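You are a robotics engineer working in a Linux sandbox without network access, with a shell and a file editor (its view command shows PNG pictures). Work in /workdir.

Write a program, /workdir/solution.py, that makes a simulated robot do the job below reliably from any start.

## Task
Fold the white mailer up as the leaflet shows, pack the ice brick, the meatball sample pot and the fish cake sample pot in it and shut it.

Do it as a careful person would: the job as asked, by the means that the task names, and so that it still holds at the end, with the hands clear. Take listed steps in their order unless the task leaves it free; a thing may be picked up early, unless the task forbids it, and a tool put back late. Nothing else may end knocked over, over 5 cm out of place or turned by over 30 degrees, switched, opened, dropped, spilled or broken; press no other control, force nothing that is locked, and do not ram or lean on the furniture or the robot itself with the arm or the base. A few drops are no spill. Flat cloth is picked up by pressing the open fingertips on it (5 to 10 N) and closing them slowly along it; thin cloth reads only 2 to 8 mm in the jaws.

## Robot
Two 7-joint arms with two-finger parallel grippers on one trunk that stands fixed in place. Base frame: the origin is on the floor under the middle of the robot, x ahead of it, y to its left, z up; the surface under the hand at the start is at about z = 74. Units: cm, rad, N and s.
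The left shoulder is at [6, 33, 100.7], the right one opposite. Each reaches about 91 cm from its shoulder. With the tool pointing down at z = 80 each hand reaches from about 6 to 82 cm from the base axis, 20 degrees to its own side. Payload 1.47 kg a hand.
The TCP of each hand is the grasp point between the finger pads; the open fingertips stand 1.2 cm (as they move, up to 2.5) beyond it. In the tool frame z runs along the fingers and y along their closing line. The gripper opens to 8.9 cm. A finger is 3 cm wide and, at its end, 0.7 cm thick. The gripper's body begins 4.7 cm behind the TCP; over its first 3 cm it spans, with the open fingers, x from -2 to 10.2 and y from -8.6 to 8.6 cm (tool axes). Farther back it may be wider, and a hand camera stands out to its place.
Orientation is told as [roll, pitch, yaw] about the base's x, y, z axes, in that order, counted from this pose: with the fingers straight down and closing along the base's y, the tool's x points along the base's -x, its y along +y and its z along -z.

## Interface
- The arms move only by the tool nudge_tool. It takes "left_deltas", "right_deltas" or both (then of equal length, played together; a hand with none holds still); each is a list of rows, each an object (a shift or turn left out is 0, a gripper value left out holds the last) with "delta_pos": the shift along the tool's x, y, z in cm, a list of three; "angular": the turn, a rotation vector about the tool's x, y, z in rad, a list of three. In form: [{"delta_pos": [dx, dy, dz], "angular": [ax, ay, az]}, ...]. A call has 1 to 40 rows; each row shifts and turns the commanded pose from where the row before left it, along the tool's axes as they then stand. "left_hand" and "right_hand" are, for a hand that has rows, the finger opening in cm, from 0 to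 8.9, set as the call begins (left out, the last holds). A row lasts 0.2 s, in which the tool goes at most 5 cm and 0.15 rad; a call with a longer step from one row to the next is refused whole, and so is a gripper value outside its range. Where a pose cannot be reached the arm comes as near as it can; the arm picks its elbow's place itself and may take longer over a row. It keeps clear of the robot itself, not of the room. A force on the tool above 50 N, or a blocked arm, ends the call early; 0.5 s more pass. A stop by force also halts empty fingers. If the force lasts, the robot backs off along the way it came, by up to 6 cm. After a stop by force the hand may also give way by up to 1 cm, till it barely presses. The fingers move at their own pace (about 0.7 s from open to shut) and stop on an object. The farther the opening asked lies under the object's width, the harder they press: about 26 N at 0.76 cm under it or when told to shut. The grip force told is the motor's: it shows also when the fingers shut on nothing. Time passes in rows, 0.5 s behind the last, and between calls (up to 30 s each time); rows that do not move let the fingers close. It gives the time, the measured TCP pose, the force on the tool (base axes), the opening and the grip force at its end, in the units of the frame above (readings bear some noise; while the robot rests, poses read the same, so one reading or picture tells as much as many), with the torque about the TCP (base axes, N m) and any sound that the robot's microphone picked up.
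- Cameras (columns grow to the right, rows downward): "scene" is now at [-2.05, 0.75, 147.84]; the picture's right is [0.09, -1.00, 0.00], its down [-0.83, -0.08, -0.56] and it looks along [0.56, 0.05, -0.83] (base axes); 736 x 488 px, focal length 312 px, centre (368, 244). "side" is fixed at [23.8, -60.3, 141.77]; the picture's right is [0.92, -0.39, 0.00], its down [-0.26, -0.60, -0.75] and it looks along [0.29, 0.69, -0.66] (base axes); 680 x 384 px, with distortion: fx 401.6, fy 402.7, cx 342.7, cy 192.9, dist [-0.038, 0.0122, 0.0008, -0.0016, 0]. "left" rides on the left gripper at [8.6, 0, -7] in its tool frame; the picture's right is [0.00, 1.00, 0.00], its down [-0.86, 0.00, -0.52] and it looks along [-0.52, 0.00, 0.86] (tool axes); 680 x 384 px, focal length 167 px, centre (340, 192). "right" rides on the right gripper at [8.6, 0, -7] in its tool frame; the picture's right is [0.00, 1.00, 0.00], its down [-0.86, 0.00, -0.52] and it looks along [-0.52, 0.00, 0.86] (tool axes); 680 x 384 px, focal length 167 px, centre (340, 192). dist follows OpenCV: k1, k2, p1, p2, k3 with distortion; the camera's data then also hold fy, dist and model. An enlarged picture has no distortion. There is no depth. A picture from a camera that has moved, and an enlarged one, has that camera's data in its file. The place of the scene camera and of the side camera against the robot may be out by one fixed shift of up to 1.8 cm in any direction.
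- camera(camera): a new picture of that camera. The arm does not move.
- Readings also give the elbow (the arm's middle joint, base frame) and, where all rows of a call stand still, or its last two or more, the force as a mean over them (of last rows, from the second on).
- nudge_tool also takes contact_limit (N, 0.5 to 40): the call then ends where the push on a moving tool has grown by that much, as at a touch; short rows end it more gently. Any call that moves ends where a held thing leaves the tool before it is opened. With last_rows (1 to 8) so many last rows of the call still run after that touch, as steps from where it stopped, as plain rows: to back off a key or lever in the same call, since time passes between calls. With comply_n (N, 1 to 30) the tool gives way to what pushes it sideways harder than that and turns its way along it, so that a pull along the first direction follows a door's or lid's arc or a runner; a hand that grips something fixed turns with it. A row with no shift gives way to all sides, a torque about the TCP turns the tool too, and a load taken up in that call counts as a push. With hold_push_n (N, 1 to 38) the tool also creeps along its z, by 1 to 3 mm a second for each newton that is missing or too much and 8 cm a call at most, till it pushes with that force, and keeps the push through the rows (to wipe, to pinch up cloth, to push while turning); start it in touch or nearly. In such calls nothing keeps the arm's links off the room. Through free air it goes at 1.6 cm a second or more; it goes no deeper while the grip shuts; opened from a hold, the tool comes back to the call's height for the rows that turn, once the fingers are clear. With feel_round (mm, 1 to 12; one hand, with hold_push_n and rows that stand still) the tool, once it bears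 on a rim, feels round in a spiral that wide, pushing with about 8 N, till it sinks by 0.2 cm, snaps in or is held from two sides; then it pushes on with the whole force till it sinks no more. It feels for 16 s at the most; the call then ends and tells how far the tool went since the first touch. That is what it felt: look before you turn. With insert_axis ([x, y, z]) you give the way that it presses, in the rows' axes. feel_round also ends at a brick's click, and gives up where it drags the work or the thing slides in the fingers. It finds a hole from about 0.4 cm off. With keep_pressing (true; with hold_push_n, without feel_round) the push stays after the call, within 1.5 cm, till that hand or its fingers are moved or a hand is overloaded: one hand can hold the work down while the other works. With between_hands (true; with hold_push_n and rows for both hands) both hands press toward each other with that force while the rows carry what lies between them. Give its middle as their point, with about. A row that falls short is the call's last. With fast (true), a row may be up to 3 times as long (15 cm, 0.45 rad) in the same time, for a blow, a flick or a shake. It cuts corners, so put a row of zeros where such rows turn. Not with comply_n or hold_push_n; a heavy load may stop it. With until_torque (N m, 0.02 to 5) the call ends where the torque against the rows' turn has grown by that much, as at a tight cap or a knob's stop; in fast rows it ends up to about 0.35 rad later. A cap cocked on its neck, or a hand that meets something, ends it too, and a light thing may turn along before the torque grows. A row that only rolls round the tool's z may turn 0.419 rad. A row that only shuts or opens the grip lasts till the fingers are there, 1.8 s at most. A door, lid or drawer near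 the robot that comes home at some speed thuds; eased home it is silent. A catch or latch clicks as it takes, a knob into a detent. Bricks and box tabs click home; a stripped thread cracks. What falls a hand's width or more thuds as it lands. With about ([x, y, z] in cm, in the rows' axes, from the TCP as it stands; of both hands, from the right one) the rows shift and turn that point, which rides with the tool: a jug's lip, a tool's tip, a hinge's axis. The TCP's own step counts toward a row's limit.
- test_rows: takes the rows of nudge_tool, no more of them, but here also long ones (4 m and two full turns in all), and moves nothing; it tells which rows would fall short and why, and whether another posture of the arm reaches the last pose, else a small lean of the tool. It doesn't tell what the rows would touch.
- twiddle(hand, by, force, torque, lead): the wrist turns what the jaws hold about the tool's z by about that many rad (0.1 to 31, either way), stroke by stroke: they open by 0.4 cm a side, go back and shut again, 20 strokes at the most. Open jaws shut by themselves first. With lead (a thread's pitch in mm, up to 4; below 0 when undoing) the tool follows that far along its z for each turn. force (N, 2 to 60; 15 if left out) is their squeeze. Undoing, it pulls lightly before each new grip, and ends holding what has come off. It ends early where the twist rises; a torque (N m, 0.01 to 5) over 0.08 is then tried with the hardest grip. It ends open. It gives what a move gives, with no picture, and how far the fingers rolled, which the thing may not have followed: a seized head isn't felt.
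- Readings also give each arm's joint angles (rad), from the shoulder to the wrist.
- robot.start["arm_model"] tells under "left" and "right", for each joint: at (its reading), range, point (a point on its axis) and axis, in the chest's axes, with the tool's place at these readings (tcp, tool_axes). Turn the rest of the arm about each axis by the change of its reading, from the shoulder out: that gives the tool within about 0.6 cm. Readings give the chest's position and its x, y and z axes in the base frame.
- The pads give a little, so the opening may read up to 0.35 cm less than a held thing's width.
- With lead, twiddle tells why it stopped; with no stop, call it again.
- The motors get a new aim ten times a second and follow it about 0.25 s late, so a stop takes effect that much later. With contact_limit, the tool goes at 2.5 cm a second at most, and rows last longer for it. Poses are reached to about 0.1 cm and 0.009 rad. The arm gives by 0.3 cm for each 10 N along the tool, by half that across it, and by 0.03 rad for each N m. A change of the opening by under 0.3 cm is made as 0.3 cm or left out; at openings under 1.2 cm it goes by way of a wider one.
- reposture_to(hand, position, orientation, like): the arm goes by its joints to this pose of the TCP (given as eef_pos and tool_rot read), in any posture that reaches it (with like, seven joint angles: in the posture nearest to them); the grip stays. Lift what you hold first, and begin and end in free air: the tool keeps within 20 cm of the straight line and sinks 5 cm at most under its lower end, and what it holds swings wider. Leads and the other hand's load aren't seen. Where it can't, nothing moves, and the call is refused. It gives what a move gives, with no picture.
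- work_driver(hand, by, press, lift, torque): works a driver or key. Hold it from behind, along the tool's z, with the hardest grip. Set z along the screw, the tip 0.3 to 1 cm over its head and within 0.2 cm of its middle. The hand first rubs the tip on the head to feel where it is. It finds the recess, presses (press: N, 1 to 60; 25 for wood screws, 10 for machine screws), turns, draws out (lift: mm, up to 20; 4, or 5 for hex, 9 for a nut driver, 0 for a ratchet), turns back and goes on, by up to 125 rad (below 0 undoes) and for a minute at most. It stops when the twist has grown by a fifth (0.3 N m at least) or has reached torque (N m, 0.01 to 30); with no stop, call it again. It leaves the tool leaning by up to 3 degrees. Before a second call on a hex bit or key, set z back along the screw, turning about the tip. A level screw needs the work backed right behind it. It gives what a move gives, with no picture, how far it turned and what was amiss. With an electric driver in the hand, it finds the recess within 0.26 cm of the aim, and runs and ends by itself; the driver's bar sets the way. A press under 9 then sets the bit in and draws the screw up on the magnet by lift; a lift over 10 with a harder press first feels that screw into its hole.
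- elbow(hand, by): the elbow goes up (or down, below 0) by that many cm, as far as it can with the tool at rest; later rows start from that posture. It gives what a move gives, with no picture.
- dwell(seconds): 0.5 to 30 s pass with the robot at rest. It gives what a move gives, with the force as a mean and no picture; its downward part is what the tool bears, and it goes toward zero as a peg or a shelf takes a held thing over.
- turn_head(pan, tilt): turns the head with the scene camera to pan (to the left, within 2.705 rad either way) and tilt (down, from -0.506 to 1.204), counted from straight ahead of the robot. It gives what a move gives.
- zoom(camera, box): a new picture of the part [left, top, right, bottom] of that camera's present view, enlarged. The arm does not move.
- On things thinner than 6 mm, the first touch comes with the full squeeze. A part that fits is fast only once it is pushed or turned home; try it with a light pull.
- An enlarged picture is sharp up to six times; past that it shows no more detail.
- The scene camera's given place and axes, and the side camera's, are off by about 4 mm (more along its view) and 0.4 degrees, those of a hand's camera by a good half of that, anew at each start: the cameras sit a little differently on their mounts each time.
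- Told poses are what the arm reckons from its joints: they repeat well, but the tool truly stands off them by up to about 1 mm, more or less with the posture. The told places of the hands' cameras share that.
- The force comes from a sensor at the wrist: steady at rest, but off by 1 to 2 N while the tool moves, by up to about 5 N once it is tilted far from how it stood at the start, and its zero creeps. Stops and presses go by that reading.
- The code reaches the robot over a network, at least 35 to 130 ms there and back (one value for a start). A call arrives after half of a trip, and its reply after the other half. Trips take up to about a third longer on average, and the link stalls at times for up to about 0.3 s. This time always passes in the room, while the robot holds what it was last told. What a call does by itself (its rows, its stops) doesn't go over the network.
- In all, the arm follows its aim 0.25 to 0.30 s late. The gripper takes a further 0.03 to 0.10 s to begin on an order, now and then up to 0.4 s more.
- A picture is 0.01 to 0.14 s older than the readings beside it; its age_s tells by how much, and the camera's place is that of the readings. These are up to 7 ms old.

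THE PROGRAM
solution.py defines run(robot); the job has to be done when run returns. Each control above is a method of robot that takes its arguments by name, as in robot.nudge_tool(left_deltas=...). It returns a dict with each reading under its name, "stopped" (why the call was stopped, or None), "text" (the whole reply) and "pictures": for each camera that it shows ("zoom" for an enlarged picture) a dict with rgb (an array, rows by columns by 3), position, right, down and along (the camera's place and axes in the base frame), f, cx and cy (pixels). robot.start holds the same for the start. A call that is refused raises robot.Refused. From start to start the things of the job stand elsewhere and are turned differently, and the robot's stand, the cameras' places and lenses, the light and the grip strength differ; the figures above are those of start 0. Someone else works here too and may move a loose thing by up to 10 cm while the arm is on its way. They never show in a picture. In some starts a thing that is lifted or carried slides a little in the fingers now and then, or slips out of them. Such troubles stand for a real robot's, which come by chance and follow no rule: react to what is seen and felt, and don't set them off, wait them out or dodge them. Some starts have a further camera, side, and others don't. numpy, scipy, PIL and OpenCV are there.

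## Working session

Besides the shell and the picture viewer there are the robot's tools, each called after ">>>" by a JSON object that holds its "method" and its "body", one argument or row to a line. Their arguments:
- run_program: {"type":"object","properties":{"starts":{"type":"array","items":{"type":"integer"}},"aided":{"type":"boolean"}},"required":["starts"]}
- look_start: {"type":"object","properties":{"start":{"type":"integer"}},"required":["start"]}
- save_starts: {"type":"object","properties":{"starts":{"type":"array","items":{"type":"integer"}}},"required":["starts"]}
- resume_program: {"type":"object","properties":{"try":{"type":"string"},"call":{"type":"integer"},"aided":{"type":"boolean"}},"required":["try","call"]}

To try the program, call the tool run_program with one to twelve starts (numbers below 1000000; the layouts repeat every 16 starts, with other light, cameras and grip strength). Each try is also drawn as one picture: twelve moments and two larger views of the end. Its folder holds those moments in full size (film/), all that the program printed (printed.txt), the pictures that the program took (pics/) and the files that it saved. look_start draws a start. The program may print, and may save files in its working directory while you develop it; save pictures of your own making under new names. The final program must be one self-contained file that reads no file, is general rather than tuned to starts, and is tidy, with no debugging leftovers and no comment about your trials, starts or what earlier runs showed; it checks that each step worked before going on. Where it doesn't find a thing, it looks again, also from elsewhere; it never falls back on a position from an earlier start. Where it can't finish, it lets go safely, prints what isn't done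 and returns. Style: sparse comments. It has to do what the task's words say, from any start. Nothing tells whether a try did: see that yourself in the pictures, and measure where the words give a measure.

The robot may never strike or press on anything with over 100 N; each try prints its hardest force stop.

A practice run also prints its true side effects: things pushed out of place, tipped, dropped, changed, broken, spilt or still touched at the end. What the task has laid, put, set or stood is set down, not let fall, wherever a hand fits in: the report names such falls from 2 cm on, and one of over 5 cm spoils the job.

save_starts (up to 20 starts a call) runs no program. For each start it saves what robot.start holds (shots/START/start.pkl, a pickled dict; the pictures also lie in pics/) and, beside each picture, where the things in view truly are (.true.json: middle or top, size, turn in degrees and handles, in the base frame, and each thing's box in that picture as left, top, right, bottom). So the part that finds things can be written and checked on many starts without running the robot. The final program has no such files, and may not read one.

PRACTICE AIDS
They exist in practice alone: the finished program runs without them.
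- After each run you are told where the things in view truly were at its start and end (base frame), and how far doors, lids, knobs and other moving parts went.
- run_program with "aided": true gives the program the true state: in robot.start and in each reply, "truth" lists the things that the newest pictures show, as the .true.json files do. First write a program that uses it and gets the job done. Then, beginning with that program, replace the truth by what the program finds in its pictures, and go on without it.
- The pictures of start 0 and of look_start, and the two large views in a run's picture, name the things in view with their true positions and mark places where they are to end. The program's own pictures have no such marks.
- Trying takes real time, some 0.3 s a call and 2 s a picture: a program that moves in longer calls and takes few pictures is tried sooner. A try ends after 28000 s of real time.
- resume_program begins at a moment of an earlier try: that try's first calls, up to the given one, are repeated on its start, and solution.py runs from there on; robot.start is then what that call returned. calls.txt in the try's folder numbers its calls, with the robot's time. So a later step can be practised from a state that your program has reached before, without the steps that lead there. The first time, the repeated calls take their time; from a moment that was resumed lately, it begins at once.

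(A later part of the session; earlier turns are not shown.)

>>> {"method": "run_program", "body": {
  "starts": [2000,2001,2002,2003,2004,2005,2006,2007,2008,2009,2010,2011],
  "aided": false
}}

```text
start 2000: the program ran to its end; ended at 865 s after 521 calls; force stops 0; side effects: none; picture: runs/084_start2000/film.png
truly, at the start (base frame, cm): white mailer middle [52.0, 7.2, 74.1], turned 99.0 degrees; ice brick middle [47.2, -28.3, 75.0], turned 64.0 degrees; white mailer inside top [51.6, 7.1, 74.3], turned 99.0 degrees; meatball sample pot middle [39.6, 48.1, 75.1], turned -134.0 degrees; fish cake sample pot middle [42.9, 34.1, 75.1], turned 141.0 degrees; white mailer right inner wall middle [49.3, 24.8, 74.1], turned to 0.0 degrees (shut 90.0, open 0.0); white mailer left lid wing middle [38.2, -5.2, 74.1], turned to 0.0 degrees (shut 90.0, open 0.0); white mailer right wall top middle [49.8, 22.0, 74.1], turned to -0.0 degrees (shut 90.0, open 0.0); white mailer left back ear middle [46.2, -5.1, 74.1], turned to 0.0 degrees (shut 90.0, open 0.0); white mailer lid middle [36.8, 4.8, 74.1], turned to -0.0 degrees (shut 90.0, open 0.0); white mailer right outer wall middle [50.2, 19.0, 74.1], turned to -0.0 degrees (shut 90.0, open 0.0); white mailer back wall middle [44.3, 6.0, 74.1], turned to -0.0 degrees (shut 90.0, open 0.0); white mailer tuck flap middle [29.6, 3.7, 74.1], turned to -0.0 degrees (shut 90.0, open 0.0); white mailer left outer wall middle [53.9, -4.7, 74.1], turned to -0.0 degrees (shut 90.0, open 0.0); white mailer right front ear middle [57.9, 19.4, 74.1], turned to -0.0 degrees (shut 90.0, open 0.0); white mailer left wall top middle [54.3, -7.7, 74.1], turned to -0.0 degrees (shut 90.0, open 0.0)
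truly, at the end (base frame, cm): white mailer middle [46.8, 0.3, 74.2], turned 163.0 degrees; ice brick middle [47.1, -44.0, 75.0], turned 90.0 degrees; white mailer inside top [46.7, -0.1, 74.3], turned 163.0 degrees; meatball sample pot middle [39.6, 48.1, 75.1], turned -134.0 degrees; fish cake sample pot middle [50.1, 44.0, 75.1], turned 140.0 degrees; white mailer tuck flap middle [40.1, -21.4, 74.2], turned to 0.0 degrees (shut 90.0, open 0.0); white mailer lid middle [42.3, -14.4, 74.2], turned to 0.1 degrees (shut 90.0, open 0.0); white mailer left lid wing middle [51.9, -17.5, 74.2], turned to 0.3 degrees (shut 90.0, open 0.0); white mailer right front ear middle [38.4, 11.0, 74.2], turned to -0.0 degrees (shut 90.0, open 0.0); white mailer right lid wing middle [32.6, -11.5, 74.2], turned to 0.6 degrees (shut 90.0, open 0.0); white mailer back wall middle [44.5, -7.1, 74.2], turned to 0.0 degrees (shut 90.0, open 0.0); white mailer front wall middle [49.1, 7.8, 74.2], turned to -0.1 degrees (shut 90.0, open 0.0); white mailer left back ear middle [55.3, -10.3, 74.2], turned to 0.4 degrees (shut 90.0, open 0.0)
truly, parts that move: white mailer right inner wall turns from 90 (shut) to 0 (open) degrees: 0 at the start, 0 to 0 on the way, -0 at the end; white mailer left lid wing turns from 90 (shut) to 0 (open) degrees: 0 at the start, 0 to 0.3 on the way, 0.3 at the end; white mailer right wall top turns from 90 (shut) to 0 (open) degrees: -0 at the start, -0 to -0 on the way, 0 at the end; white mailer left back ear turns from 90 (shut) to 0 (open) degrees: 0 at the start, 0 to 0.4 on the way, 0.4 at the end; white mailer lid turns from 90 (shut) to 0 (open) degrees: -0 at the start, -0 to 0.2 on the way, 0.1 at the end; white mailer right outer wall turns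 from 90 (shut) to 0 (open) degrees: -0 at the start, -0 to 0.1 on the way, 0 at the end; white mailer back wall turns from 90 (shut) to 0 (open) degrees: -0 at the start, -0 to 0.1 on the way, 0 at the end; white mailer tuck flap turns from 90 (shut) to 0 (open) degrees: -0 at the start, -0.3 to -0 on the way, 0 at the end
Trying to lay the blank out: the blank could not be slid into place.
Trying to lay the blank out: the blank could not be slid into place.
Trying to lay the blank out: the blank could not be slid into place.
Trying to lay the blank out: the blank could not be slid into place.
Not done: lay the blank out, fold the back wall, fold the front wall, turn the mailer, fold the left ears, fold the right ears, lock the right wall, lock the left wall, pack the ice brick, pack the meatball sample pot, pack the fish cake sample pot, fold the lid's flaps, shut the lid.

start 2001: the program ran to its end; ended at 868 s after 490 calls; force stops 0; side effects: none; picture: runs/084_start2001/film.png
truly, at the start (base frame, cm): white mailer middle [64.6, 7.7, 74.1], turned 136.0 degrees; ice brick middle [64.8, -22.5, 75.0], turned 145.0 degrees; white mailer inside top [64.3, 7.4, 74.3], turned 136.0 degrees; meatball sample pot middle [61.4, 36.9, 75.1], turned 132.0 degrees; fish cake sample pot middle [57.6, 28.7, 75.1], turned 109.0 degrees; white mailer tuck flap middle [48.8, -8.7, 74.1], turned to -0.0 degrees (shut 90.0, open 0.0); white mailer right inner wall middle [51.7, 20.1, 74.1], turned to 0.0 degrees (shut 90.0, open 0.0); white mailer lid middle [53.9, -3.4, 74.1], turned to -0.0 degrees (shut 90.0, open 0.0); white mailer right wall top middle [53.8, 18.1, 74.1], turned to -0.0 degrees (shut 90.0, open 0.0); white mailer right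 back ear middle [51.2, 10.0, 74.1], turned to 0.0 degrees (shut 90.0, open 0.0); white mailer right lid wing middle [46.6, 3.5, 74.1], turned to 0.0 degrees (shut 90.0, open 0.0); white mailer right outer wall middle [56.0, 16.0, 74.1], turned to -0.0 degrees (shut 90.0, open 0.0); white mailer left lid wing middle [61.1, -10.5, 74.1], turned to 0.0 degrees (shut 90.0, open 0.0); white mailer back wall middle [59.2, 2.1, 74.1], turned to -0.0 degrees (shut 90.0, open 0.0); white mailer right front ear middle [61.8, 21.0, 74.1], turned to -0.0 degrees (shut 90.0, open 0.0); white mailer left back ear middle [67.4, -5.6, 74.1], turned to 0.0 degrees (shut 90.0, open 0.0)
truly, at the end (base frame, cm): white mailer middle [53.4, 0.5, 74.1], turned 87.0 degrees; ice brick middle [52.7, -4.0, 75.3], turned 87.0 degrees; white mailer inside top [53.0, 0.5, 74.3], turned 87.0 degrees; meatball sample pot middle [50.8, 2.6, 75.4], turned 98.0 degrees; fish cake sample pot middle [54.8, 4.6, 75.4], turned 107.0 degrees; white mailer right wall top middle [53.8, 9.5, 79.4], turned to 91.4 degrees (shut 90.0, open 0.0); white mailer left wall top middle [53.0, -8.5, 79.5], turned to 90.4 degrees (shut 90.0, open 0.0); white mailer right back ear middle [50.9, 9.6, 76.6], turned to 89.4 degrees (shut 90.0, open 0.0); white mailer left back ear middle [50.1, -8.4, 76.6], turned to 89.4 degrees (shut 90.0, open 0.0); white mailer right outer wall middle [53.8, 9.8, 76.8], turned to 89.5 degrees (shut 90.0, open 0.0); white mailer left outer wall middle [52.9, -8.9, 76.8], turned to 89.5 degrees (shut 90.0, open 0.0); white mailer right inner wall middle [53.8, 9.1, 76.9], turned to 87.8 degrees (shut 90.0, open 0.0); white mailer right lid wing middle [53.7, 8.5, 77.3], turned to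 95.2 degrees (shut 90.0, open 0.0); white mailer left inner wall middle [53.0, -8.1, 76.9], turned to 88.8 degrees (shut 90.0, open 0.0); white mailer left lid wing middle [53.0, -7.5, 77.3], turned to 96.1 degrees (shut 90.0, open 0.0); white mailer right front ear middle [56.7, 9.3, 76.7], turned to 89.4 degrees (shut 90.0, open 0.0)
truly, parts that move: white mailer tuck flap turns from 90 (shut) to 0 (open) degrees: -0 at the start, -0 to 130.9 on the way, 88.3 at the end; white mailer right inner wall turns from 90 (shut) to 0 (open) degrees: 0 at the start, 0 to 108.5 on the way, 87.8 at the end; white mailer lid turns from 90 (shut) to 0 (open) degrees: -0 at the start, -0.5 to 91.2 on the way, 91.2 at the end; white mailer right wall top turns from 90 (shut) to 0 (open) degrees: -0 at the start, -0 to 99.3 on the way, 91.4 at the end; white mailer right back ear turns from 90 (shut) to 0 (open) degrees: 0 at the start, -20.9 to 159 on the way, 89.4 at the end; white mailer right lid wing turns from 90 (shut) to 0 (open) degrees: 0 at the start, 0 to 160.2 on the way, 95.2 at the end; white mailer right outer wall turns from 90 (shut) to 0 (open) degrees: -0 at the start, -0 to 90.5 on the way, 89.5 at the end; white mailer left lid wing turns from 90 (shut) to 0 (open) degrees: 0 at the start, -0.4 to 161.9 on the way, 96.1 at the end
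The mailer is folded, packed and shut.

start 2002: the program ran to its end; ended at 875 s after 492 calls; force stops 0; side effects: none; picture: runs/084_start2002/film.png
truly, at the start (base frame, cm): white mailer middle [58.2, 0.4, 74.1], turned -33.0 degrees; ice brick middle [46.6, -21.0, 75.0], turned -139.0 degrees; white mailer inside top [58.5, 0.8, 74.3], turned -33.0 degrees; meatball sample pot middle [57.7, 32.4, 75.1], turned 135.0 degrees; fish cake sample pot middle [39.6, 27.7, 75.1], turned -141.0 degrees; white mailer front wall middle [54.0, -6.1, 74.1], turned to 0.0 degrees (shut 90.0, open 0.0); white mailer left front ear middle [44.7, 0.2, 74.1], turned to -0.0 degrees (shut 90.0, open 0.0); white mailer left lid wing middle [58.4, 19.0, 74.1], turned to 0.0 degrees (shut 90.0, open 0.0); white mailer right front ear middle [63.4, -12.1, 74.1], turned to -0.0 degrees (shut 90.0, open 0.0); white mailer left outer wall middle [48.2, 7.0, 74.1], turned to -0.0 degrees (shut 90.0, open 0.0); white mailer left wall top middle [45.7, 8.7, 74.1], turned to -0.0 degrees (shut 90.0, open 0.0); white mailer left back ear middle [53.1, 13.0, 74.1], turned to 0.0 degrees (shut 90.0, open 0.0); white mailer left inner wall middle [43.3, 10.3, 74.1], turned to -0.0 degrees (shut 90.0, open 0.0); white mailer right outer wall middle [68.3, -6.2, 74.1], turned to -0.0 degrees (shut 90.0, open 0.0); white mailer back wall middle [62.6, 7.0, 74.1], turned to -0.0 degrees (shut 90.0, open 0.0); white mailer right wall top middle [70.8, -7.8, 74.1], turned to -0.0 degrees (shut 90.0, open 0.0)
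truly, at the end (base frame, cm): white mailer middle [45.5, 0.7, 74.1], turned 87.0 degrees; ice brick middle [45.0, -3.4, 75.3], turned -93.0 degrees; white mailer inside top [45.1, 0.7, 74.3], turned 87.0 degrees; meatball sample pot middle [43.0, 2.6, 75.4], turned 163.0 degrees; fish cake sample pot middle [47.2, 4.7, 75.4], turned -144.0 degrees; white mailer right wall top middle [45.9, 9.7, 79.5], turned to 88.5 degrees (shut 90.0, open 0.0); white mailer left wall top middle [45.1, -8.4, 79.5], turned to 88.1 degrees (shut 90.0, open 0.0); white mailer right back ear middle [43.0, 9.8, 76.6], turned to 89.4 degrees (shut 90.0, open 0.0); white mailer right outer wall middle [45.9, 10.0, 76.8], turned to 89.5 degrees (shut 90.0, open 0.0); white mailer right inner wall middle [45.9, 9.3, 76.9], turned to 90.7 degrees (shut 90.0, open 0.0); white mailer right lid wing middle [45.8, 8.7, 77.3], turned to 93.8 degrees (shut 90.0, open 0.0); white mailer left outer wall middle [45.0, -8.7, 76.8], turned to 89.5 degrees (shut 90.0, open 0.0); white mailer left back ear middle [42.2, -8.2, 76.6], turned to 89.4 degrees (shut 90.0, open 0.0); white mailer right front ear middle [48.8, 9.5, 76.7], turned to 89.4 degrees (shut 90.0, open 0.0); white mailer left inner wall middle [45.1, -8.0, 76.9], turned to 91.1 degrees (shut 90.0, open 0.0); white mailer left lid wing middle [45.1, -7.2, 77.3], turned to 99.7 degrees (shut 90.0, open 0.0)
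truly, parts that move: white mailer front wall turns from 90 (shut) to 0 (open) degrees: 0 at the start, 0 to 131.7 on the way, 89 at the end; white mailer left front ear turns from 90 (shut) to 0 (open) degrees: -0 at the start, -0 to 152.8 on the way, 89.4 at the end; white mailer left lid wing turns from 90 (shut) to 0 (open) degrees: 0 at the start, -0.6 to 167.5 on the way, 99.7 at the end; white mailer right front ear turns from 90 (shut) to 0 (open) degrees: -0 at the start, -0.3 to 152.9 on the way, 89.4 at the end; white mailer left outer wall turns from 90 (shut) to 0 (open) degrees: -0 at the start, -0 to 90.5 on the way, 89.5 at the end; white mailer left wall top turns from 90 (shut) to 0 (open) degrees: -0 at the start, -0 to 98.9 on the way, 88.1 at the end; white mailer left back ear turns from 90 (shut) to 0 (open) degrees: 0 at the start, -27 to 160.4 on the way, 89.4 at the end; white mailer left inner wall turns from 90 (shut) to 0 (open) degrees: -0 at the start, -0 to 107.9 on the way, 91.1 at the end
The mailer is folded, packed and shut.

start 2003: the program ran to its end; ended at 890 s after 501 calls; force stops 0; side effects: none; picture: runs/084_start2003/film.png
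truly, at the start (base frame, cm): white mailer middle [38.8, -4.6, 74.1], turned -67.0 degrees; ice brick middle [39.5, -27.9, 75.0], turned -95.0 degrees; white mailer inside top [39.2, -4.5, 74.3], turned -67.0 degrees; meatball sample pot middle [60.1, 22.6, 75.1], turned -88.0 degrees; fish cake sample pot middle [47.7, 18.6, 75.1], turned -61.0 degrees; white mailer left back ear middle [41.4, 8.7, 74.1], turned to 0.0 degrees (shut 90.0, open 0.0); white mailer left lid wing middle [49.1, 10.8, 74.1], turned to 0.0 degrees (shut 90.0, open 0.0); white mailer right outer wall middle [43.6, -15.7, 74.1], turned to -0.0 degrees (shut 90.0, open 0.0); white mailer right wall top middle [44.7, -18.4, 74.1], turned to -0.0 degrees (shut 90.0, open 0.0); white mailer right inner wall middle [45.9, -21.1, 74.1], turned to 0.0 degrees (shut 90.0, open 0.0); white mailer left inner wall middle [31.8, 11.8, 74.1], turned to -0.0 degrees (shut 90.0, open 0.0); white mailer left wall top middle [32.9, 9.1, 74.1], turned to -0.0 degrees (shut 90.0, open 0.0); white mailer right front ear middle [36.2, -18.0, 74.1], turned to -0.0 degrees (shut 90.0, open 0.0); white mailer left outer wall middle [34.1, 6.4, 74.1], turned to -0.0 degrees (shut 90.0, open 0.0); white mailer right back ear middle [50.3, -11.9, 74.1], turned to 0.0 degrees (shut 90.0, open 0.0); white mailer lid middle [53.0, 1.5, 74.1], turned to -0.0 degrees (shut 90.0, open 0.0)
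truly, at the end (base frame, cm): white mailer middle [45.5, -0.2, 74.1], turned 88.0 degrees; ice brick middle [44.9, -4.5, 75.3], turned -92.0 degrees; white mailer inside top [45.1, -0.2, 74.3], turned 88.0 degrees; meatball sample pot middle [43.0, 1.7, 75.4], turned -46.0 degrees; fish cake sample pot middle [47.1, 3.8, 75.4], turned -64.0 degrees; white mailer left wall top middle [45.2, -9.2, 79.5], turned to 88.4 degrees (shut 90.0, open 0.0); white mailer right wall top middle [45.8, 8.8, 79.5], turned to 88.8 degrees (shut 90.0, open 0.0); white mailer left outer wall middle [45.2, -9.6, 76.8], turned to 89.5 degrees (shut 90.0, open 0.0); white mailer left back ear middle [42.4, -9.1, 76.6], turned to 89.4 degrees (shut 90.0, open 0.0); white mailer right back ear middle [43.0, 8.9, 76.6], turned to 89.4 degrees (shut 90.0, open 0.0); white mailer right outer wall middle [45.8, 9.1, 76.8], turned to 89.5 degrees (shut 90.0, open 0.0); white mailer left inner wall middle [45.2, -8.9, 76.9], turned to 90.8 degrees (shut 90.0, open 0.0); white mailer left lid wing middle [45.2, -8.2, 77.3], turned to 95.5 degrees (shut 90.0, open 0.0); white mailer right inner wall middle [45.8, 8.4, 76.9], turned to 90.4 degrees (shut 90.0, open 0.0); white mailer left front ear middle [48.2, -9.3, 76.7], turned to 89.4 degrees (shut 90.0, open 0.0); white mailer right lid wing middle [45.7, 7.8, 77.3], turned to 93.8 degrees (shut 90.0, open 0.0)
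truly, parts that move: white mailer left back ear turns from 90 (shut) to 0 (open) degrees: 0 at the start, -27.7 to 154.7 on the way, 89.4 at the end; white mailer left lid wing turns from 90 (shut) to 0 (open) degrees: 0 at the start, -0.4 to 161.1 on the way, 95.5 at the end; white mailer right outer wall turns from 90 (shut) to 0 (open) degrees: -0 at the start, -0 to 90.5 on the way, 89.5 at the end; white mailer right wall top turns from 90 (shut) to 0 (open) degrees: -0 at the start, -0 to 99.2 on the way, 88.8 at the end; white mailer right inner wall turns from 90 (shut) to 0 (open) degrees: 0 at the start, 0 to 108.5 on the way, 90.4 at the end; white mailer left inner wall turns from 90 (shut) to 0 (open) degrees: -0 at the start, -0 to 108.8 on the way, 90.8 at the end; white mailer left wall top turns from 90 (shut) to 0 (open) degrees: -0 at the start, -0 to 99.3 on the way, 88.4 at the end; white mailer right front ear turns from 90 (shut) to 0 (open) degrees: -0 at the start, -0.1 to 154.9 on the way, 89.4 at the end
The mailer is folded, packed and shut.

start 2004: the program ran to its end; ended at 845 s after 486 calls; force stops 0; side effects: none; picture: runs/084_start2004/film.png
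truly, at the start (base frame, cm): white mailer middle [61.9, -8.2, 74.1], turned 18.0 degrees; ice brick middle [64.0, -40.8, 75.0], turned -60.0 degrees; white mailer inside top [61.7, -7.8, 74.3], turned 18.0 degrees; meatball sample pot middle [71.8, 21.1, 75.1], turned -156.0 degrees; fish cake sample pot middle [54.9, 36.0, 75.1], turned -102.0 degrees; white mailer left inner wall middle [44.9, -13.8, 74.1], turned to -0.0 degrees (shut 90.0, open 0.0); white mailer left wall top middle [47.6, -12.9, 74.1], turned to -0.0 degrees (shut 90.0, open 0.0); white mailer left front ear middle [53.6, -19.0, 74.1], turned to -0.0 degrees (shut 90.0, open 0.0); white mailer left outer wall middle [50.5, -12.0, 74.1], turned to -0.0 degrees (shut 90.0, open 0.0); white mailer left back ear middle [48.8, -4.4, 74.1], turned to 0.0 degrees (shut 90.0, open 0.0); white mailer front wall middle [64.3, -15.6, 74.1], turned to 0.0 degrees (shut 90.0, open 0.0); white mailer left lid wing middle [47.4, 3.4, 74.1], turned to 0.0 degrees (shut 90.0, open 0.0); white mailer back wall middle [59.4, -0.8, 74.1], turned to -0.0 degrees (shut 90.0, open 0.0); white mailer tuck flap middle [54.8, 13.4, 74.1], turned to -0.0 degrees (shut 90.0, open 0.0); white mailer lid middle [57.1, 6.5, 74.1], turned to -0.0 degrees (shut 90.0, open 0.0); white mailer right front ear middle [74.9, -12.0, 74.1], turned to -0.0 degrees (shut 90.0, open 0.0)
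truly, at the end (base frame, cm): white mailer middle [53.9, 0.0, 74.1], turned 91.0 degrees; ice brick middle [53.3, -4.5, 75.3], turned -88.0 degrees; white mailer inside top [53.5, 0.0, 74.3], turned 91.0 degrees; meatball sample pot middle [51.4, 1.9, 75.4], turned -125.0 degrees; fish cake sample pot middle [55.4, 4.2, 75.4], turned -101.0 degrees; white mailer right wall top middle [53.8, 9.1, 79.5], turned to 88.3 degrees (shut 90.0, open 0.0); white mailer left wall top middle [54.1, -9.0, 79.4], turned to 91.7 degrees (shut 90.0, open 0.0); white mailer right back ear middle [51.0, 9.0, 76.6], turned to 89.4 degrees (shut 90.0, open 0.0); white mailer left back ear middle [51.2, -9.0, 76.6], turned to 89.4 degrees (shut 90.0, open 0.0); white mailer right outer wall middle [53.8, 9.4, 76.8], turned to 89.5 degrees (shut 90.0, open 0.0); white mailer left outer wall middle [54.1, -9.3, 76.8], turned to 89.5 degrees (shut 90.0, open 0.0); white mailer right inner wall middle [53.8, 8.7, 76.9], turned to 91.0 degrees (shut 90.0, open 0.0); white mailer right lid wing middle [53.8, 8.1, 77.3], turned to 93.3 degrees (shut 90.0, open 0.0); white mailer left inner wall middle [54.0, -8.6, 76.9], turned to 87.5 degrees (shut 90.0, open 0.0); white mailer left lid wing middle [54.0, -8.0, 77.3], turned to 95.7 degrees (shut 90.0, open 0.0); white mailer right front ear middle [56.8, 9.1, 76.7], turned to 89.4 degrees (shut 90.0, open 0.0)
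truly, parts that move: white mailer left inner wall turns from 90 (shut) to 0 (open) degrees: -0 at the start, -0 to 108.5 on the way, 87.5 at the end; white mailer left wall top turns from 90 (shut) to 0 (open) degrees: -0 at the start, -0 to 98.7 on the way, 91.7 at the end; white mailer left front ear turns from 90 (shut) to 0 (open) degrees: -0 at the start, -0 to 157.2 on the way, 89.4 at the end; white mailer left outer wall turns from 90 (shut) to 0 (open) degrees: -0 at the start, -0 to 90.6 on the way, 89.5 at the end; white mailer left back ear turns from 90 (shut) to 0 (open) degrees: 0 at the start, -21.3 to 160.6 on the way, 89.4 at the end; white mailer front wall turns from 90 (shut) to 0 (open) degrees: 0 at the start, 0 to 126.7 on the way, 89 at the end; white mailer left lid wing turns from 90 (shut) to 0 (open) degrees: 0 at the start, -0.4 to 161.1 on the way, 95.7 at the end; white mailer back wall turns from 90 (shut) to 0 (open) degrees: -0 at the start, -0 to 145.5 on the way, 91.4 at the end
The mailer is folded, packed and shut.

start 2005: the program ran to its end; ended at 866 s after 486 calls; force stops 0; side effects: none; picture: runs/084_start2005/film.png
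truly, at the start (base frame, cm): white mailer middle [43.1, 8.5, 74.1], turned -108.0 degrees; ice brick middle [53.6, -20.0, 75.0], turned -176.0 degrees; white mailer inside top [43.5, 8.4, 74.3], turned -108.0 degrees; meatball sample pot middle [46.5, 38.8, 75.1], turned 41.0 degrees; fish cake sample pot middle [62.6, 31.2, 75.1], turned -63.0 degrees; white mailer right lid wing middle [54.8, -5.8, 74.1], turned to 0.0 degrees (shut 90.0, open 0.0); white mailer right back ear middle [47.0, -4.5, 74.1], turned to 0.0 degrees (shut 90.0, open 0.0); white mailer lid middle [57.8, 3.8, 74.1], turned to -0.0 degrees (shut 90.0, open 0.0); white mailer back wall middle [50.6, 6.1, 74.1], turned to -0.0 degrees (shut 90.0, open 0.0); white mailer right outer wall middle [39.5, -2.9, 74.1], turned to -0.0 degrees (shut 90.0, open 0.0); white mailer left inner wall middle [48.6, 25.6, 74.1], turned to -0.0 degrees (shut 90.0, open 0.0); white mailer tuck flap middle [64.8, 1.6, 74.1], turned to -0.0 degrees (shut 90.0, open 0.0); white mailer right wall top middle [38.6, -5.8, 74.1], turned to -0.0 degrees (shut 90.0, open 0.0); white mailer left wall top middle [47.7, 22.8, 74.1], turned to -0.0 degrees (shut 90.0, open 0.0); white mailer right inner wall middle [37.7, -8.5, 74.1], turned to 0.0 degrees (shut 90.0, open 0.0); white mailer left front ear middle [39.3, 21.5, 74.1], turned to -0.0 degrees (shut 90.0, open 0.0)
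truly, at the end (base frame, cm): white mailer middle [46.3, 0.0, 74.1], turned 90.0 degrees; ice brick middle [45.8, -4.2, 75.3], turned 90.0 degrees; white mailer inside top [45.9, 0.0, 74.3], turned 90.0 degrees; meatball sample pot middle [43.8, 1.9, 75.4], turned 42.0 degrees; fish cake sample pot middle [47.7, 4.2, 75.4], turned -63.0 degrees; white mailer right wall top middle [46.4, 9.0, 79.5], turned to 90.3 degrees (shut 90.0, open 0.0); white mailer left wall top middle [46.2, -9.0, 79.4], turned to 91.5 degrees (shut 90.0, open 0.0); white mailer right back ear middle [43.5, 9.0, 76.6], turned to 89.4 degrees (shut 90.0, open 0.0); white mailer left back ear middle [43.4, -9.0, 76.6], turned to 89.4 degrees (shut 90.0, open 0.0); white mailer right outer wall middle [46.4, 9.4, 76.8], turned to 89.5 degrees (shut 90.0, open 0.0); white mailer left outer wall middle [46.2, -9.4, 76.8], turned to 89.5 degrees (shut 90.0, open 0.0); white mailer right lid wing middle [46.3, 8.2, 77.3], turned to 88.8 degrees (shut 90.0, open 0.0); white mailer right inner wall middle [46.4, 8.6, 76.9], turned to 88.9 degrees (shut 90.0, open 0.0); white mailer left inner wall middle [46.2, -8.6, 76.9], turned to 87.8 degrees (shut 90.0, open 0.0); white mailer left lid wing middle [46.2, -8.1, 77.3], turned to 93.7 degrees (shut 90.0, open 0.0); white mailer left front ear middle [49.2, -9.0, 76.7], turned to 89.4 degrees (shut 90.0, open 0.0)
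truly, parts that move: white mailer right lid wing turns from 90 (shut) to 0 (open) degrees: 0 at the start, 0 to 153.1 on the way, 88.8 at the end; white mailer right back ear turns from 90 (shut) to 0 (open) degrees: 0 at the start, -27.5 to 157.6 on the way, 89.4 at the end; white mailer lid turns from 90 (shut) to 0 (open) degrees: -0 at the start, -0.6 to 91.2 on the way, 91.2 at the end; white mailer back wall turns from 90 (shut) to 0 (open) degrees: -0 at the start, -0.1 to 147.6 on the way, 91.4 at the end; white mailer right outer wall turns from 90 (shut) to 0 (open) degrees: -0 at the start, -0 to 90.5 on the way, 89.5 at the end; white mailer left inner wall turns from 90 (shut) to 0 (open) degrees: -0 at the start, -0 to 108.1 on the way, 87.8 at the end; white mailer tuck flap turns from 90 (shut) to 0 (open) degrees: -0 at the start, -0.5 to 124 on the way, 88.3 at the end; white mailer right wall top turns from 90 (shut) to 0 (open) degrees: -0 at the start, -0 to 99.4 on the way, 90.3 at the end
The mailer is folded, packed and shut.

start 2006: the program ran to its end; ended at 876 s after 494 calls; force stops 0; side effects: none; picture: runs/084_start2006/film.png
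truly, at the start (base frame, cm): white mailer middle [51.9, 0.0, 74.1], turned 31.0 degrees; ice brick middle [56.1, -29.4, 75.0], turned -104.0 degrees; white mailer inside top [51.7, 0.3, 74.3], turned 31.0 degrees; meatball sample pot middle [57.2, 32.9, 75.1], turned 94.0 degrees; fish cake sample pot middle [60.9, 25.2, 75.1], turned 167.0 degrees; white mailer left front ear middle [46.3, -12.4, 74.1], turned to -0.0 degrees (shut 90.0, open 0.0); white mailer left outer wall middle [41.7, -6.3, 74.1], turned to -0.0 degrees (shut 90.0, open 0.0); white mailer left wall top middle [39.1, -7.8, 74.1], turned to -0.0 degrees (shut 90.0, open 0.0); white mailer left inner wall middle [36.7, -9.4, 74.1], turned to -0.0 degrees (shut 90.0, open 0.0); white mailer front wall middle [56.0, -6.7, 74.1], turned to 0.0 degrees (shut 90.0, open 0.0); white mailer left back ear middle [38.3, 0.7, 74.1], turned to 0.0 degrees (shut 90.0, open 0.0); white mailer back wall middle [47.8, 6.6, 74.1], turned to -0.0 degrees (shut 90.0, open 0.0); white mailer tuck flap middle [40.1, 19.4, 74.1], turned to -0.0 degrees (shut 90.0, open 0.0); white mailer lid middle [43.9, 13.2, 74.1], turned to -0.0 degrees (shut 90.0, open 0.0); white mailer left lid wing middle [35.2, 7.9, 74.1], turned to 0.0 degrees (shut 90.0, open 0.0); white mailer right lid wing middle [52.5, 18.5, 74.1], turned to 0.0 degrees (shut 90.0, open 0.0)
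truly, at the end (base frame, cm): white mailer middle [46.5, -0.4, 74.1], turned 87.0 degrees; ice brick middle [45.9, -4.5, 75.3], turned -93.0 degrees; white mailer inside top [46.1, -0.3, 74.3], turned 87.0 degrees; meatball sample pot middle [44.0, 1.7, 75.4], turned 148.0 degrees; fish cake sample pot middle [48.0, 3.7, 75.4], turned 164.0 degrees; white mailer left wall top middle [46.0, -9.4, 79.5], turned to 88.2 degrees (shut 90.0, open 0.0); white mailer right wall top middle [47.1, 8.7, 79.5], turned to 88.0 degrees (shut 90.0, open 0.0); white mailer left outer wall middle [46.0, -9.7, 76.8], turned to 89.5 degrees (shut 90.0, open 0.0); white mailer left back ear middle [43.1, -9.2, 76.6], turned to 89.4 degrees (shut 90.0, open 0.0); white mailer right back ear middle [44.2, 8.8, 76.6], turned to 89.4 degrees (shut 90.0, open 0.0); white mailer left inner wall middle [46.0, -9.0, 76.9], turned to 91.0 degrees (shut 90.0, open 0.0); white mailer left lid wing middle [46.0, -8.4, 77.3], turned to 94.7 degrees (shut 90.0, open 0.0); white mailer right outer wall middle [47.1, 9.0, 76.8], turned to 89.5 degrees (shut 90.0, open 0.0); white mailer left front ear middle [48.9, -9.5, 76.7], turned to 89.4 degrees (shut 90.0, open 0.0); white mailer right inner wall middle [47.1, 8.3, 76.9], turned to 91.2 degrees (shut 90.0, open 0.0); white mailer right lid wing middle [47.0, 7.7, 77.3], turned to 94.4 degrees (shut 90.0, open 0.0)
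truly, parts that move: white mailer left front ear turns from 90 (shut) to 0 (open) degrees: -0 at the start, -0 to 155.9 on the way, 89.4 at the end; white mailer left outer wall turns from 90 (shut) to 0 (open) degrees: -0 at the start, -0 to 90.5 on the way, 89.5 at the end; white mailer left wall top turns from 90 (shut) to 0 (open) degrees: -0 at the start, -0 to 99.1 on the way, 88.2 at the end; white mailer left inner wall turns from 90 (shut) to 0 (open) degrees: -0 at the start, -0 to 109.8 on the way, 91 at the end; white mailer front wall turns from 90 (shut) to 0 (open) degrees: 0 at the start, 0 to 130.2 on the way, 89 at the end; white mailer left back ear turns from 90 (shut) to 0 (open) degrees: 0 at the start, -22.5 to 157.5 on the way, 89.4 at the end; white mailer back wall turns from 90 (shut) to 0 (open) degrees: -0 at the start, -0.1 to 145.9 on the way, 91.4 at the end; white mailer tuck flap turns from 90 (shut) to 0 (open) degrees: -0 at the start, -0 to 125.5 on the way, 88.3 at the end
The mailer is folded, packed and shut.

start 2007: the program ran to its end; ended at 850 s after 490 calls; force stops 0; side effects: none; picture: runs/084_start2007/film.png
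truly, at the start (base frame, cm): white mailer middle [55.6, 3.2, 74.1], turned -132.0 degrees; ice brick middle [56.5, -18.6, 75.0], turned 49.0 degrees; white mailer inside top [55.9, 2.9, 74.3], turned -132.0 degrees; meatball sample pot middle [38.1, 22.9, 75.1], turned -151.0 degrees; fish cake sample pot middle [46.5, 21.5, 75.1], turned -110.0 degrees; white mailer left front ear middle [57.4, 16.7, 74.1], turned to -0.0 degrees (shut 90.0, open 0.0); white mailer front wall middle [49.8, 8.4, 74.1], turned to 0.0 degrees (shut 90.0, open 0.0); white mailer left outer wall middle [63.6, 12.1, 74.1], turned to -0.0 degrees (shut 90.0, open 0.0); white mailer left wall top middle [65.6, 14.3, 74.1], turned to -0.0 degrees (shut 90.0, open 0.0); white mailer left inner wall middle [67.6, 16.5, 74.1], turned to -0.0 degrees (shut 90.0, open 0.0); white mailer right inner wall middle [43.6, -10.1, 74.1], turned to 0.0 degrees (shut 90.0, open 0.0); white mailer right wall top middle [45.5, -7.9, 74.1], turned to -0.0 degrees (shut 90.0, open 0.0); white mailer right outer wall middle [47.6, -5.7, 74.1], turned to -0.0 degrees (shut 90.0, open 0.0); white mailer right back ear middle [53.8, -10.3, 74.1], turned to 0.0 degrees (shut 90.0, open 0.0); white mailer right front ear middle [42.4, 0.0, 74.1], turned to -0.0 degrees (shut 90.0, open 0.0); white mailer left back ear middle [68.8, 6.4, 74.1], turned to 0.0 degrees (shut 90.0, open 0.0)
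truly, at the end (base frame, cm): white mailer middle [46.8, -0.3, 74.1], turned 91.0 degrees; ice brick middle [46.7, -4.9, 75.3], turned 92.0 degrees; white mailer inside top [46.4, -0.3, 74.3], turned 91.0 degrees; meatball sample pot middle [44.4, 1.1, 75.4], turned -148.0 degrees; fish cake sample pot middle [48.2, 3.7, 75.4], turned -111.0 degrees; white mailer left wall top middle [47.0, -9.3, 79.5], turned to 88.8 degrees (shut 90.0, open 0.0); white mailer right wall top middle [46.6, 8.7, 79.5], turned to 90.1 degrees (shut 90.0, open 0.0); white mailer left back ear middle [44.2, -9.4, 76.6], turned to 89.4 degrees (shut 90.0, open 0.0); white mailer left outer wall middle [47.0, -9.7, 76.8], turned to 89.5 degrees (shut 90.0, open 0.0); white mailer right back ear middle [43.7, 8.6, 76.6], turned to 89.4 degrees (shut 90.0, open 0.0); white mailer right outer wall middle [46.5, 9.0, 76.8], turned to 89.5 degrees (shut 90.0, open 0.0); white mailer left inner wall middle [47.0, -8.9, 76.9], turned to 90.4 degrees (shut 90.0, open 0.0); white mailer left lid wing middle [47.0, -8.3, 77.3], turned to 95.9 degrees (shut 90.0, open 0.0); white mailer right inner wall middle [46.6, 8.3, 76.9], turned to 89.1 degrees (shut 90.0, open 0.0); white mailer right lid wing middle [46.5, 7.8, 77.3], turned to 92.2 degrees (shut 90.0, open 0.0); white mailer left front ear middle [50.0, -9.2, 76.7], turned to 89.4 degrees (shut 90.0, open 0.0)
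truly, parts that move: white mailer left front ear turns from 90 (shut) to 0 (open) degrees: -0 at the start, -0.1 to 154.3 on the way, 89.4 at the end; white mailer front wall turns from 90 (shut) to 0 (open) degrees: 0 at the start, 0 to 129.7 on the way, 89 at the end; white mailer left outer wall turns from 90 (shut) to 0 (open) degrees: -0 at the start, -0 to 90.5 on the way, 89.5 at the end; white mailer left wall top turns from 90 (shut) to 0 (open) degrees: -0 at the start, -0 to 99.2 on the way, 88.8 at the end; white mailer left inner wall turns from 90 (shut) to 0 (open) degrees: -0 at the start, -0 to 108.2 on the way, 90.4 at the end; white mailer right inner wall turns from 90 (shut) to 0 (open) degrees: 0 at the start, 0 to 110.1 on the way, 89.1 at the end; white mailer right wall top turns from 90 (shut) to 0 (open) degrees: -0 at the start, -0 to 99.2 on the way, 90.1 at the end; white mailer right outer wall turns from 90 (shut) to 0 (open) degrees: -0 at the start, -0 to 90.5 on the way, 89.5 at the end
The mailer is folded, packed and shut.

start 2008: the program ran to its end; ended at 845 s after 484 calls; force stops 0; side effects: none; picture: runs/084_start2008/film.png
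truly, at the start (base frame, cm): white mailer middle [51.5, 2.0, 74.1], turned 57.0 degrees; ice brick middle [62.5, -19.9, 75.0], turned -37.0 degrees; white mailer inside top [51.1, 2.2, 74.3], turned 57.0 degrees; meatball sample pot middle [67.2, 25.5, 75.1], turned 176.0 degrees; fish cake sample pot middle [41.1, 28.1, 75.1], turned 156.0 degrees; white mailer left front ear middle [51.9, -11.6, 74.1], turned to -0.0 degrees (shut 90.0, open 0.0); white mailer left inner wall middle [41.9, -13.1, 74.1], turned to 0.0 degrees (shut 90.0, open 0.0); white mailer left wall top middle [43.4, -10.7, 74.1], turned to -0.0 degrees (shut 90.0, open 0.0); white mailer left outer wall middle [45.0, -8.1, 74.1], turned to -0.0 degrees (shut 90.0, open 0.0); white mailer right lid wing middle [43.8, 18.8, 74.1], turned to 0.0 degrees (shut 90.0, open 0.0); white mailer right inner wall middle [61.1, 17.1, 74.1], turned to 0.0 degrees (shut 90.0, open 0.0); white mailer right back ear middle [51.0, 15.6, 74.1], turned to 0.0 degrees (shut 90.0, open 0.0); white mailer right wall top middle [59.5, 14.6, 74.1], turned to -0.0 degrees (shut 90.0, open 0.0); white mailer front wall middle [58.0, -2.2, 74.1], turned to 0.0 degrees (shut 90.0, open 0.0); white mailer right outer wall middle [57.9, 12.1, 74.1], turned to -0.0 degrees (shut 90.0, open 0.0); white mailer left back ear middle [39.0, -3.4, 74.1], turned to 0.0 degrees (shut 90.0, open 0.0)
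truly, at the end (base frame, cm): white mailer middle [46.8, -0.3, 74.1], turned 88.0 degrees; ice brick middle [46.3, -4.6, 75.3], turned -91.0 degrees; white mailer inside top [46.4, -0.3, 74.3], turned 88.0 degrees; meatball sample pot middle [44.2, 1.7, 75.4], turned -140.0 degrees; fish cake sample pot middle [48.2, 3.9, 75.4], turned 154.0 degrees; white mailer left wall top middle [46.5, -9.3, 79.5], turned to 89.0 degrees (shut 90.0, open 0.0); white mailer right wall top middle [47.1, 8.7, 79.5], turned to 89.2 degrees (shut 90.0, open 0.0); white mailer left back ear middle [43.7, -9.2, 76.6], turned to 89.4 degrees (shut 90.0, open 0.0); white mailer left outer wall middle [46.5, -9.7, 76.8], turned to 89.5 degrees (shut 90.0, open 0.0); white mailer right back ear middle [44.2, 8.8, 76.6], turned to 89.4 degrees (shut 90.0, open 0.0); white mailer left inner wall middle [46.5, -8.9, 76.9], turned to 90.2 degrees (shut 90.0, open 0.0); white mailer right outer wall middle [47.1, 9.0, 76.8], turned to 89.5 degrees (shut 90.0, open 0.0); white mailer left lid wing middle [46.5, -8.4, 77.3], turned to 92.6 degrees (shut 90.0, open 0.0); white mailer left front ear middle [49.5, -9.4, 76.7], turned to 89.4 degrees (shut 90.0, open 0.0); white mailer right inner wall middle [47.1, 8.3, 76.9], turned to 90.1 degrees (shut 90.0, open 0.0); white mailer right lid wing middle [47.0, 7.9, 77.3], turned to 90.8 degrees (shut 90.0, open 0.0)
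truly, parts that move: white mailer left front ear turns from 90 (shut) to 0 (open) degrees: -0 at the start, -0 to 158.1 on the way, 89.4 at the end; white mailer left inner wall turns from 90 (shut) to 0 (open) degrees: 0 at the start, 0 to 107.9 on the way, 90.2 at the end; white mailer left wall top turns from 90 (shut) to 0 (open) degrees: -0 at the start, -0 to 99 on the way, 89 at the end; white mailer left outer wall turns from 90 (shut) to 0 (open) degrees: -0 at the start, -0 to 90.5 on the way, 89.5 at the end; white mailer right lid wing turns from 90 (shut) to 0 (open) degrees: 0 at the start, 0 to 153.9 on the way, 90.8 at the end; white mailer right inner wall turns from 90 (shut) to 0 (open) degrees: 0 at the start, 0 to 109.4 on the way, 90.1 at the end; white mailer right back ear turns from 90 (shut) to 0 (open) degrees: 0 at the start, -25 to 156.5 on the way, 89.4 at the end; white mailer right wall top turns from 90 (shut) to 0 (open) degrees: -0 at the start, -0 to 99.4 on the way, 89.2 at the end
The mailer is folded, packed and shut.

start 2009: the program ran to its end; ended at 915 s after 521 calls; force stops 0; side effects: none; picture: runs/084_start2009/film.png
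truly, at the start (base frame, cm): white mailer middle [45.7, -10.3, 74.1], turned 106.0 degrees; ice brick middle [35.5, -33.3, 75.0], turned 116.0 degrees; white mailer inside top [45.3, -10.4, 74.3], turned 106.0 degrees; meatball sample pot middle [50.5, 14.8, 75.1], turned -77.0 degrees; fish cake sample pot middle [35.1, 17.3, 75.1], turned -105.0 degrees; white mailer left inner wall middle [50.5, -27.6, 74.1], turned to -0.0 degrees (shut 90.0, open 0.0); white mailer left wall top middle [49.7, -24.8, 74.1], turned to -0.0 degrees (shut 90.0, open 0.0); white mailer left outer wall middle [48.9, -21.9, 74.1], turned to -0.0 degrees (shut 90.0, open 0.0); white mailer left back ear middle [41.3, -23.2, 74.1], turned to 0.0 degrees (shut 90.0, open 0.0); white mailer left front ear middle [56.1, -19.1, 74.1], turned to -0.0 degrees (shut 90.0, open 0.0); white mailer right inner wall middle [40.9, 6.9, 74.1], turned to 0.0 degrees (shut 90.0, open 0.0); white mailer left lid wing middle [33.5, -24.2, 74.1], turned to 0.0 degrees (shut 90.0, open 0.0); white mailer right wall top middle [41.7, 4.1, 74.1], turned to -0.0 degrees (shut 90.0, open 0.0); white mailer right front ear middle [50.1, 2.5, 74.1], turned to -0.0 degrees (shut 90.0, open 0.0); white mailer right outer wall middle [42.5, 1.2, 74.1], turned to -0.0 degrees (shut 90.0, open 0.0); white mailer back wall middle [38.2, -12.4, 74.1], turned to -0.0 degrees (shut 90.0, open 0.0)
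truly, at the end (base frame, cm): white mailer middle [46.4, 0.1, 74.1], turned 89.0 degrees; ice brick middle [46.0, -4.1, 75.3], turned 90.0 degrees; white mailer inside top [46.0, 0.1, 74.3], turned 89.0 degrees; meatball sample pot middle [43.8, 2.0, 75.4], turned -123.0 degrees; fish cake sample pot middle [47.8, 4.2, 75.4], turned -106.0 degrees; white mailer right wall top middle [46.6, 9.1, 79.5], turned to 87.6 degrees (shut 90.0, open 0.0); white mailer left wall top middle [46.2, -8.9, 79.4], turned to 94.8 degrees (shut 90.0, open 0.0); white mailer right back ear middle [43.8, 9.2, 76.6], turned to 89.4 degrees (shut 90.0, open 0.0); white mailer right outer wall middle [46.6, 9.5, 76.8], turned to 89.5 degrees (shut 90.0, open 0.0); white mailer left back ear middle [43.4, -8.8, 76.6], turned to 89.5 degrees (shut 90.0, open 0.0); white mailer left outer wall middle [46.2, -9.2, 76.8], turned to 89.5 degrees (shut 90.0, open 0.0); white mailer right inner wall middle [46.6, 8.7, 76.9], turned to 91.6 degrees (shut 90.0, open 0.0); white mailer right lid wing middle [46.5, 8.2, 77.3], turned to 93.8 degrees (shut 90.0, open 0.0); white mailer left inner wall middle [46.2, -8.5, 76.8], turned to 84.4 degrees (shut 90.0, open 0.0); white mailer left lid wing middle [46.2, -7.9, 77.3], turned to 97.2 degrees (shut 90.0, open 0.0); white mailer left front ear middle [49.2, -9.0, 76.7], turned to 89.4 degrees (shut 90.0, open 0.0)
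truly, parts that move: white mailer left inner wall turns from 90 (shut) to 0 (open) degrees: -0 at the start, -0 to 108.8 on the way, 84.4 at the end; white mailer left wall top turns from 90 (shut) to 0 (open) degrees: -0 at the start, -0 to 99 on the way, 94.8 at the end; white mailer left outer wall turns from 90 (shut) to 0 (open) degrees: -0 at the start, -0 to 90.5 on the way, 89.5 at the end; white mailer left back ear turns from 90 (shut) to 0 (open) degrees: 0 at the start, -26.1 to 157.3 on the way, 89.5 at the end; white mailer left front ear turns from 90 (shut) to 0 (open) degrees: -0 at the start, -0.2 to 157.9 on the way, 89.4 at the end; white mailer right inner wall turns from 90 (shut) to 0 (open) degrees: 0 at the start, 0 to 108.7 on the way, 91.6 at the end; white mailer left lid wing turns from 90 (shut) to 0 (open) degrees: 0 at the start, -0.6 to 163.4 on the way, 97.2 at the end; white mailer right wall top turns from 90 (shut) to 0 (open) degrees: -0 at the start, -0 to 99.3 on the way, 87.6 at the end
The ice brick slipped out of the fingers.
The mailer is folded, packed and shut.

start 2010: the program ran to its end; ended at 881 s after 498 calls; force stops 0; side effects: none; picture: runs/084_start2010/film.png
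truly, at the start (base frame, cm): white mailer middle [40.2, -2.8, 74.1], turned -133.0 degrees; ice brick middle [35.4, -23.4, 75.0], turned -9.0 degrees; white mailer inside top [40.5, -3.1, 74.3], turned -133.0 degrees; meatball sample pot middle [44.2, 28.1, 75.1], turned 123.0 degrees; fish cake sample pot middle [36.1, 31.9, 75.1], turned 161.0 degrees; white mailer back wall middle [45.9, -8.2, 74.1], turned to -0.0 degrees (shut 90.0, open 0.0); white mailer right back ear middle [38.2, -16.2, 74.1], turned to 0.0 degrees (shut 90.0, open 0.0); white mailer right lid wing middle [44.7, -20.8, 74.1], turned to 0.0 degrees (shut 90.0, open 0.0); white mailer lid middle [51.5, -13.4, 74.1], turned to -0.0 degrees (shut 90.0, open 0.0); white mailer right outer wall middle [32.0, -11.6, 74.1], turned to -0.0 degrees (shut 90.0, open 0.0); white mailer left front ear middle [42.3, 10.6, 74.1], turned to -0.0 degrees (shut 90.0, open 0.0); white mailer tuck flap middle [56.8, -18.3, 74.1], turned to -0.0 degrees (shut 90.0, open 0.0); white mailer right wall top middle [30.0, -13.8, 74.1], turned to -0.0 degrees (shut 90.0, open 0.0); white mailer left inner wall middle [52.5, 10.2, 74.1], turned to -0.0 degrees (shut 90.0, open 0.0); white mailer right inner wall middle [28.0, -15.9, 74.1], turned to -0.0 degrees (shut 90.0, open 0.0); white mailer left lid wing middle [58.5, -6.0, 74.1], turned to 0.0 degrees (shut 90.0, open 0.0)
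truly, at the end (base frame, cm): white mailer middle [45.1, 0.1, 74.1], turned 88.0 degrees; ice brick middle [44.3, -4.3, 75.3], turned -91.0 degrees; white mailer inside top [44.7, 0.1, 74.3], turned 88.0 degrees; meatball sample pot middle [42.5, 2.2, 75.4], turned 117.0 degrees; fish cake sample pot middle [46.6, 4.2, 75.4], turned 158.0 degrees; white mailer left wall top middle [44.7, -8.9, 79.5], turned to 89.4 degrees (shut 90.0, open 0.0); white mailer right wall top middle [45.5, 9.1, 79.4], turned to 91.0 degrees (shut 90.0, open 0.0); white mailer right back ear middle [42.7, 9.2, 76.6], turned to 89.4 degrees (shut 90.0, open 0.0); white mailer left outer wall middle [44.7, -9.3, 76.8], turned to 89.5 degrees (shut 90.0, open 0.0); white mailer right outer wall middle [45.5, 9.4, 76.8], turned to 89.5 degrees (shut 90.0, open 0.0); white mailer left back ear middle [41.9, -8.8, 76.6], turned to 89.4 degrees (shut 90.0, open 0.0); white mailer left inner wall middle [44.7, -8.5, 76.9], turned to 89.9 degrees (shut 90.0, open 0.0); white mailer right inner wall middle [45.5, 8.7, 76.9], turned to 88.2 degrees (shut 90.0, open 0.0); white mailer right lid wing middle [45.4, 8.1, 77.3], turned to 94.9 degrees (shut 90.0, open 0.0); white mailer left lid wing middle [44.7, -7.9, 77.3], turned to 96.0 degrees (shut 90.0, open 0.0); white mailer left front ear middle [47.7, -9.0, 76.7], turned to 89.4 degrees (shut 90.0, open 0.0)
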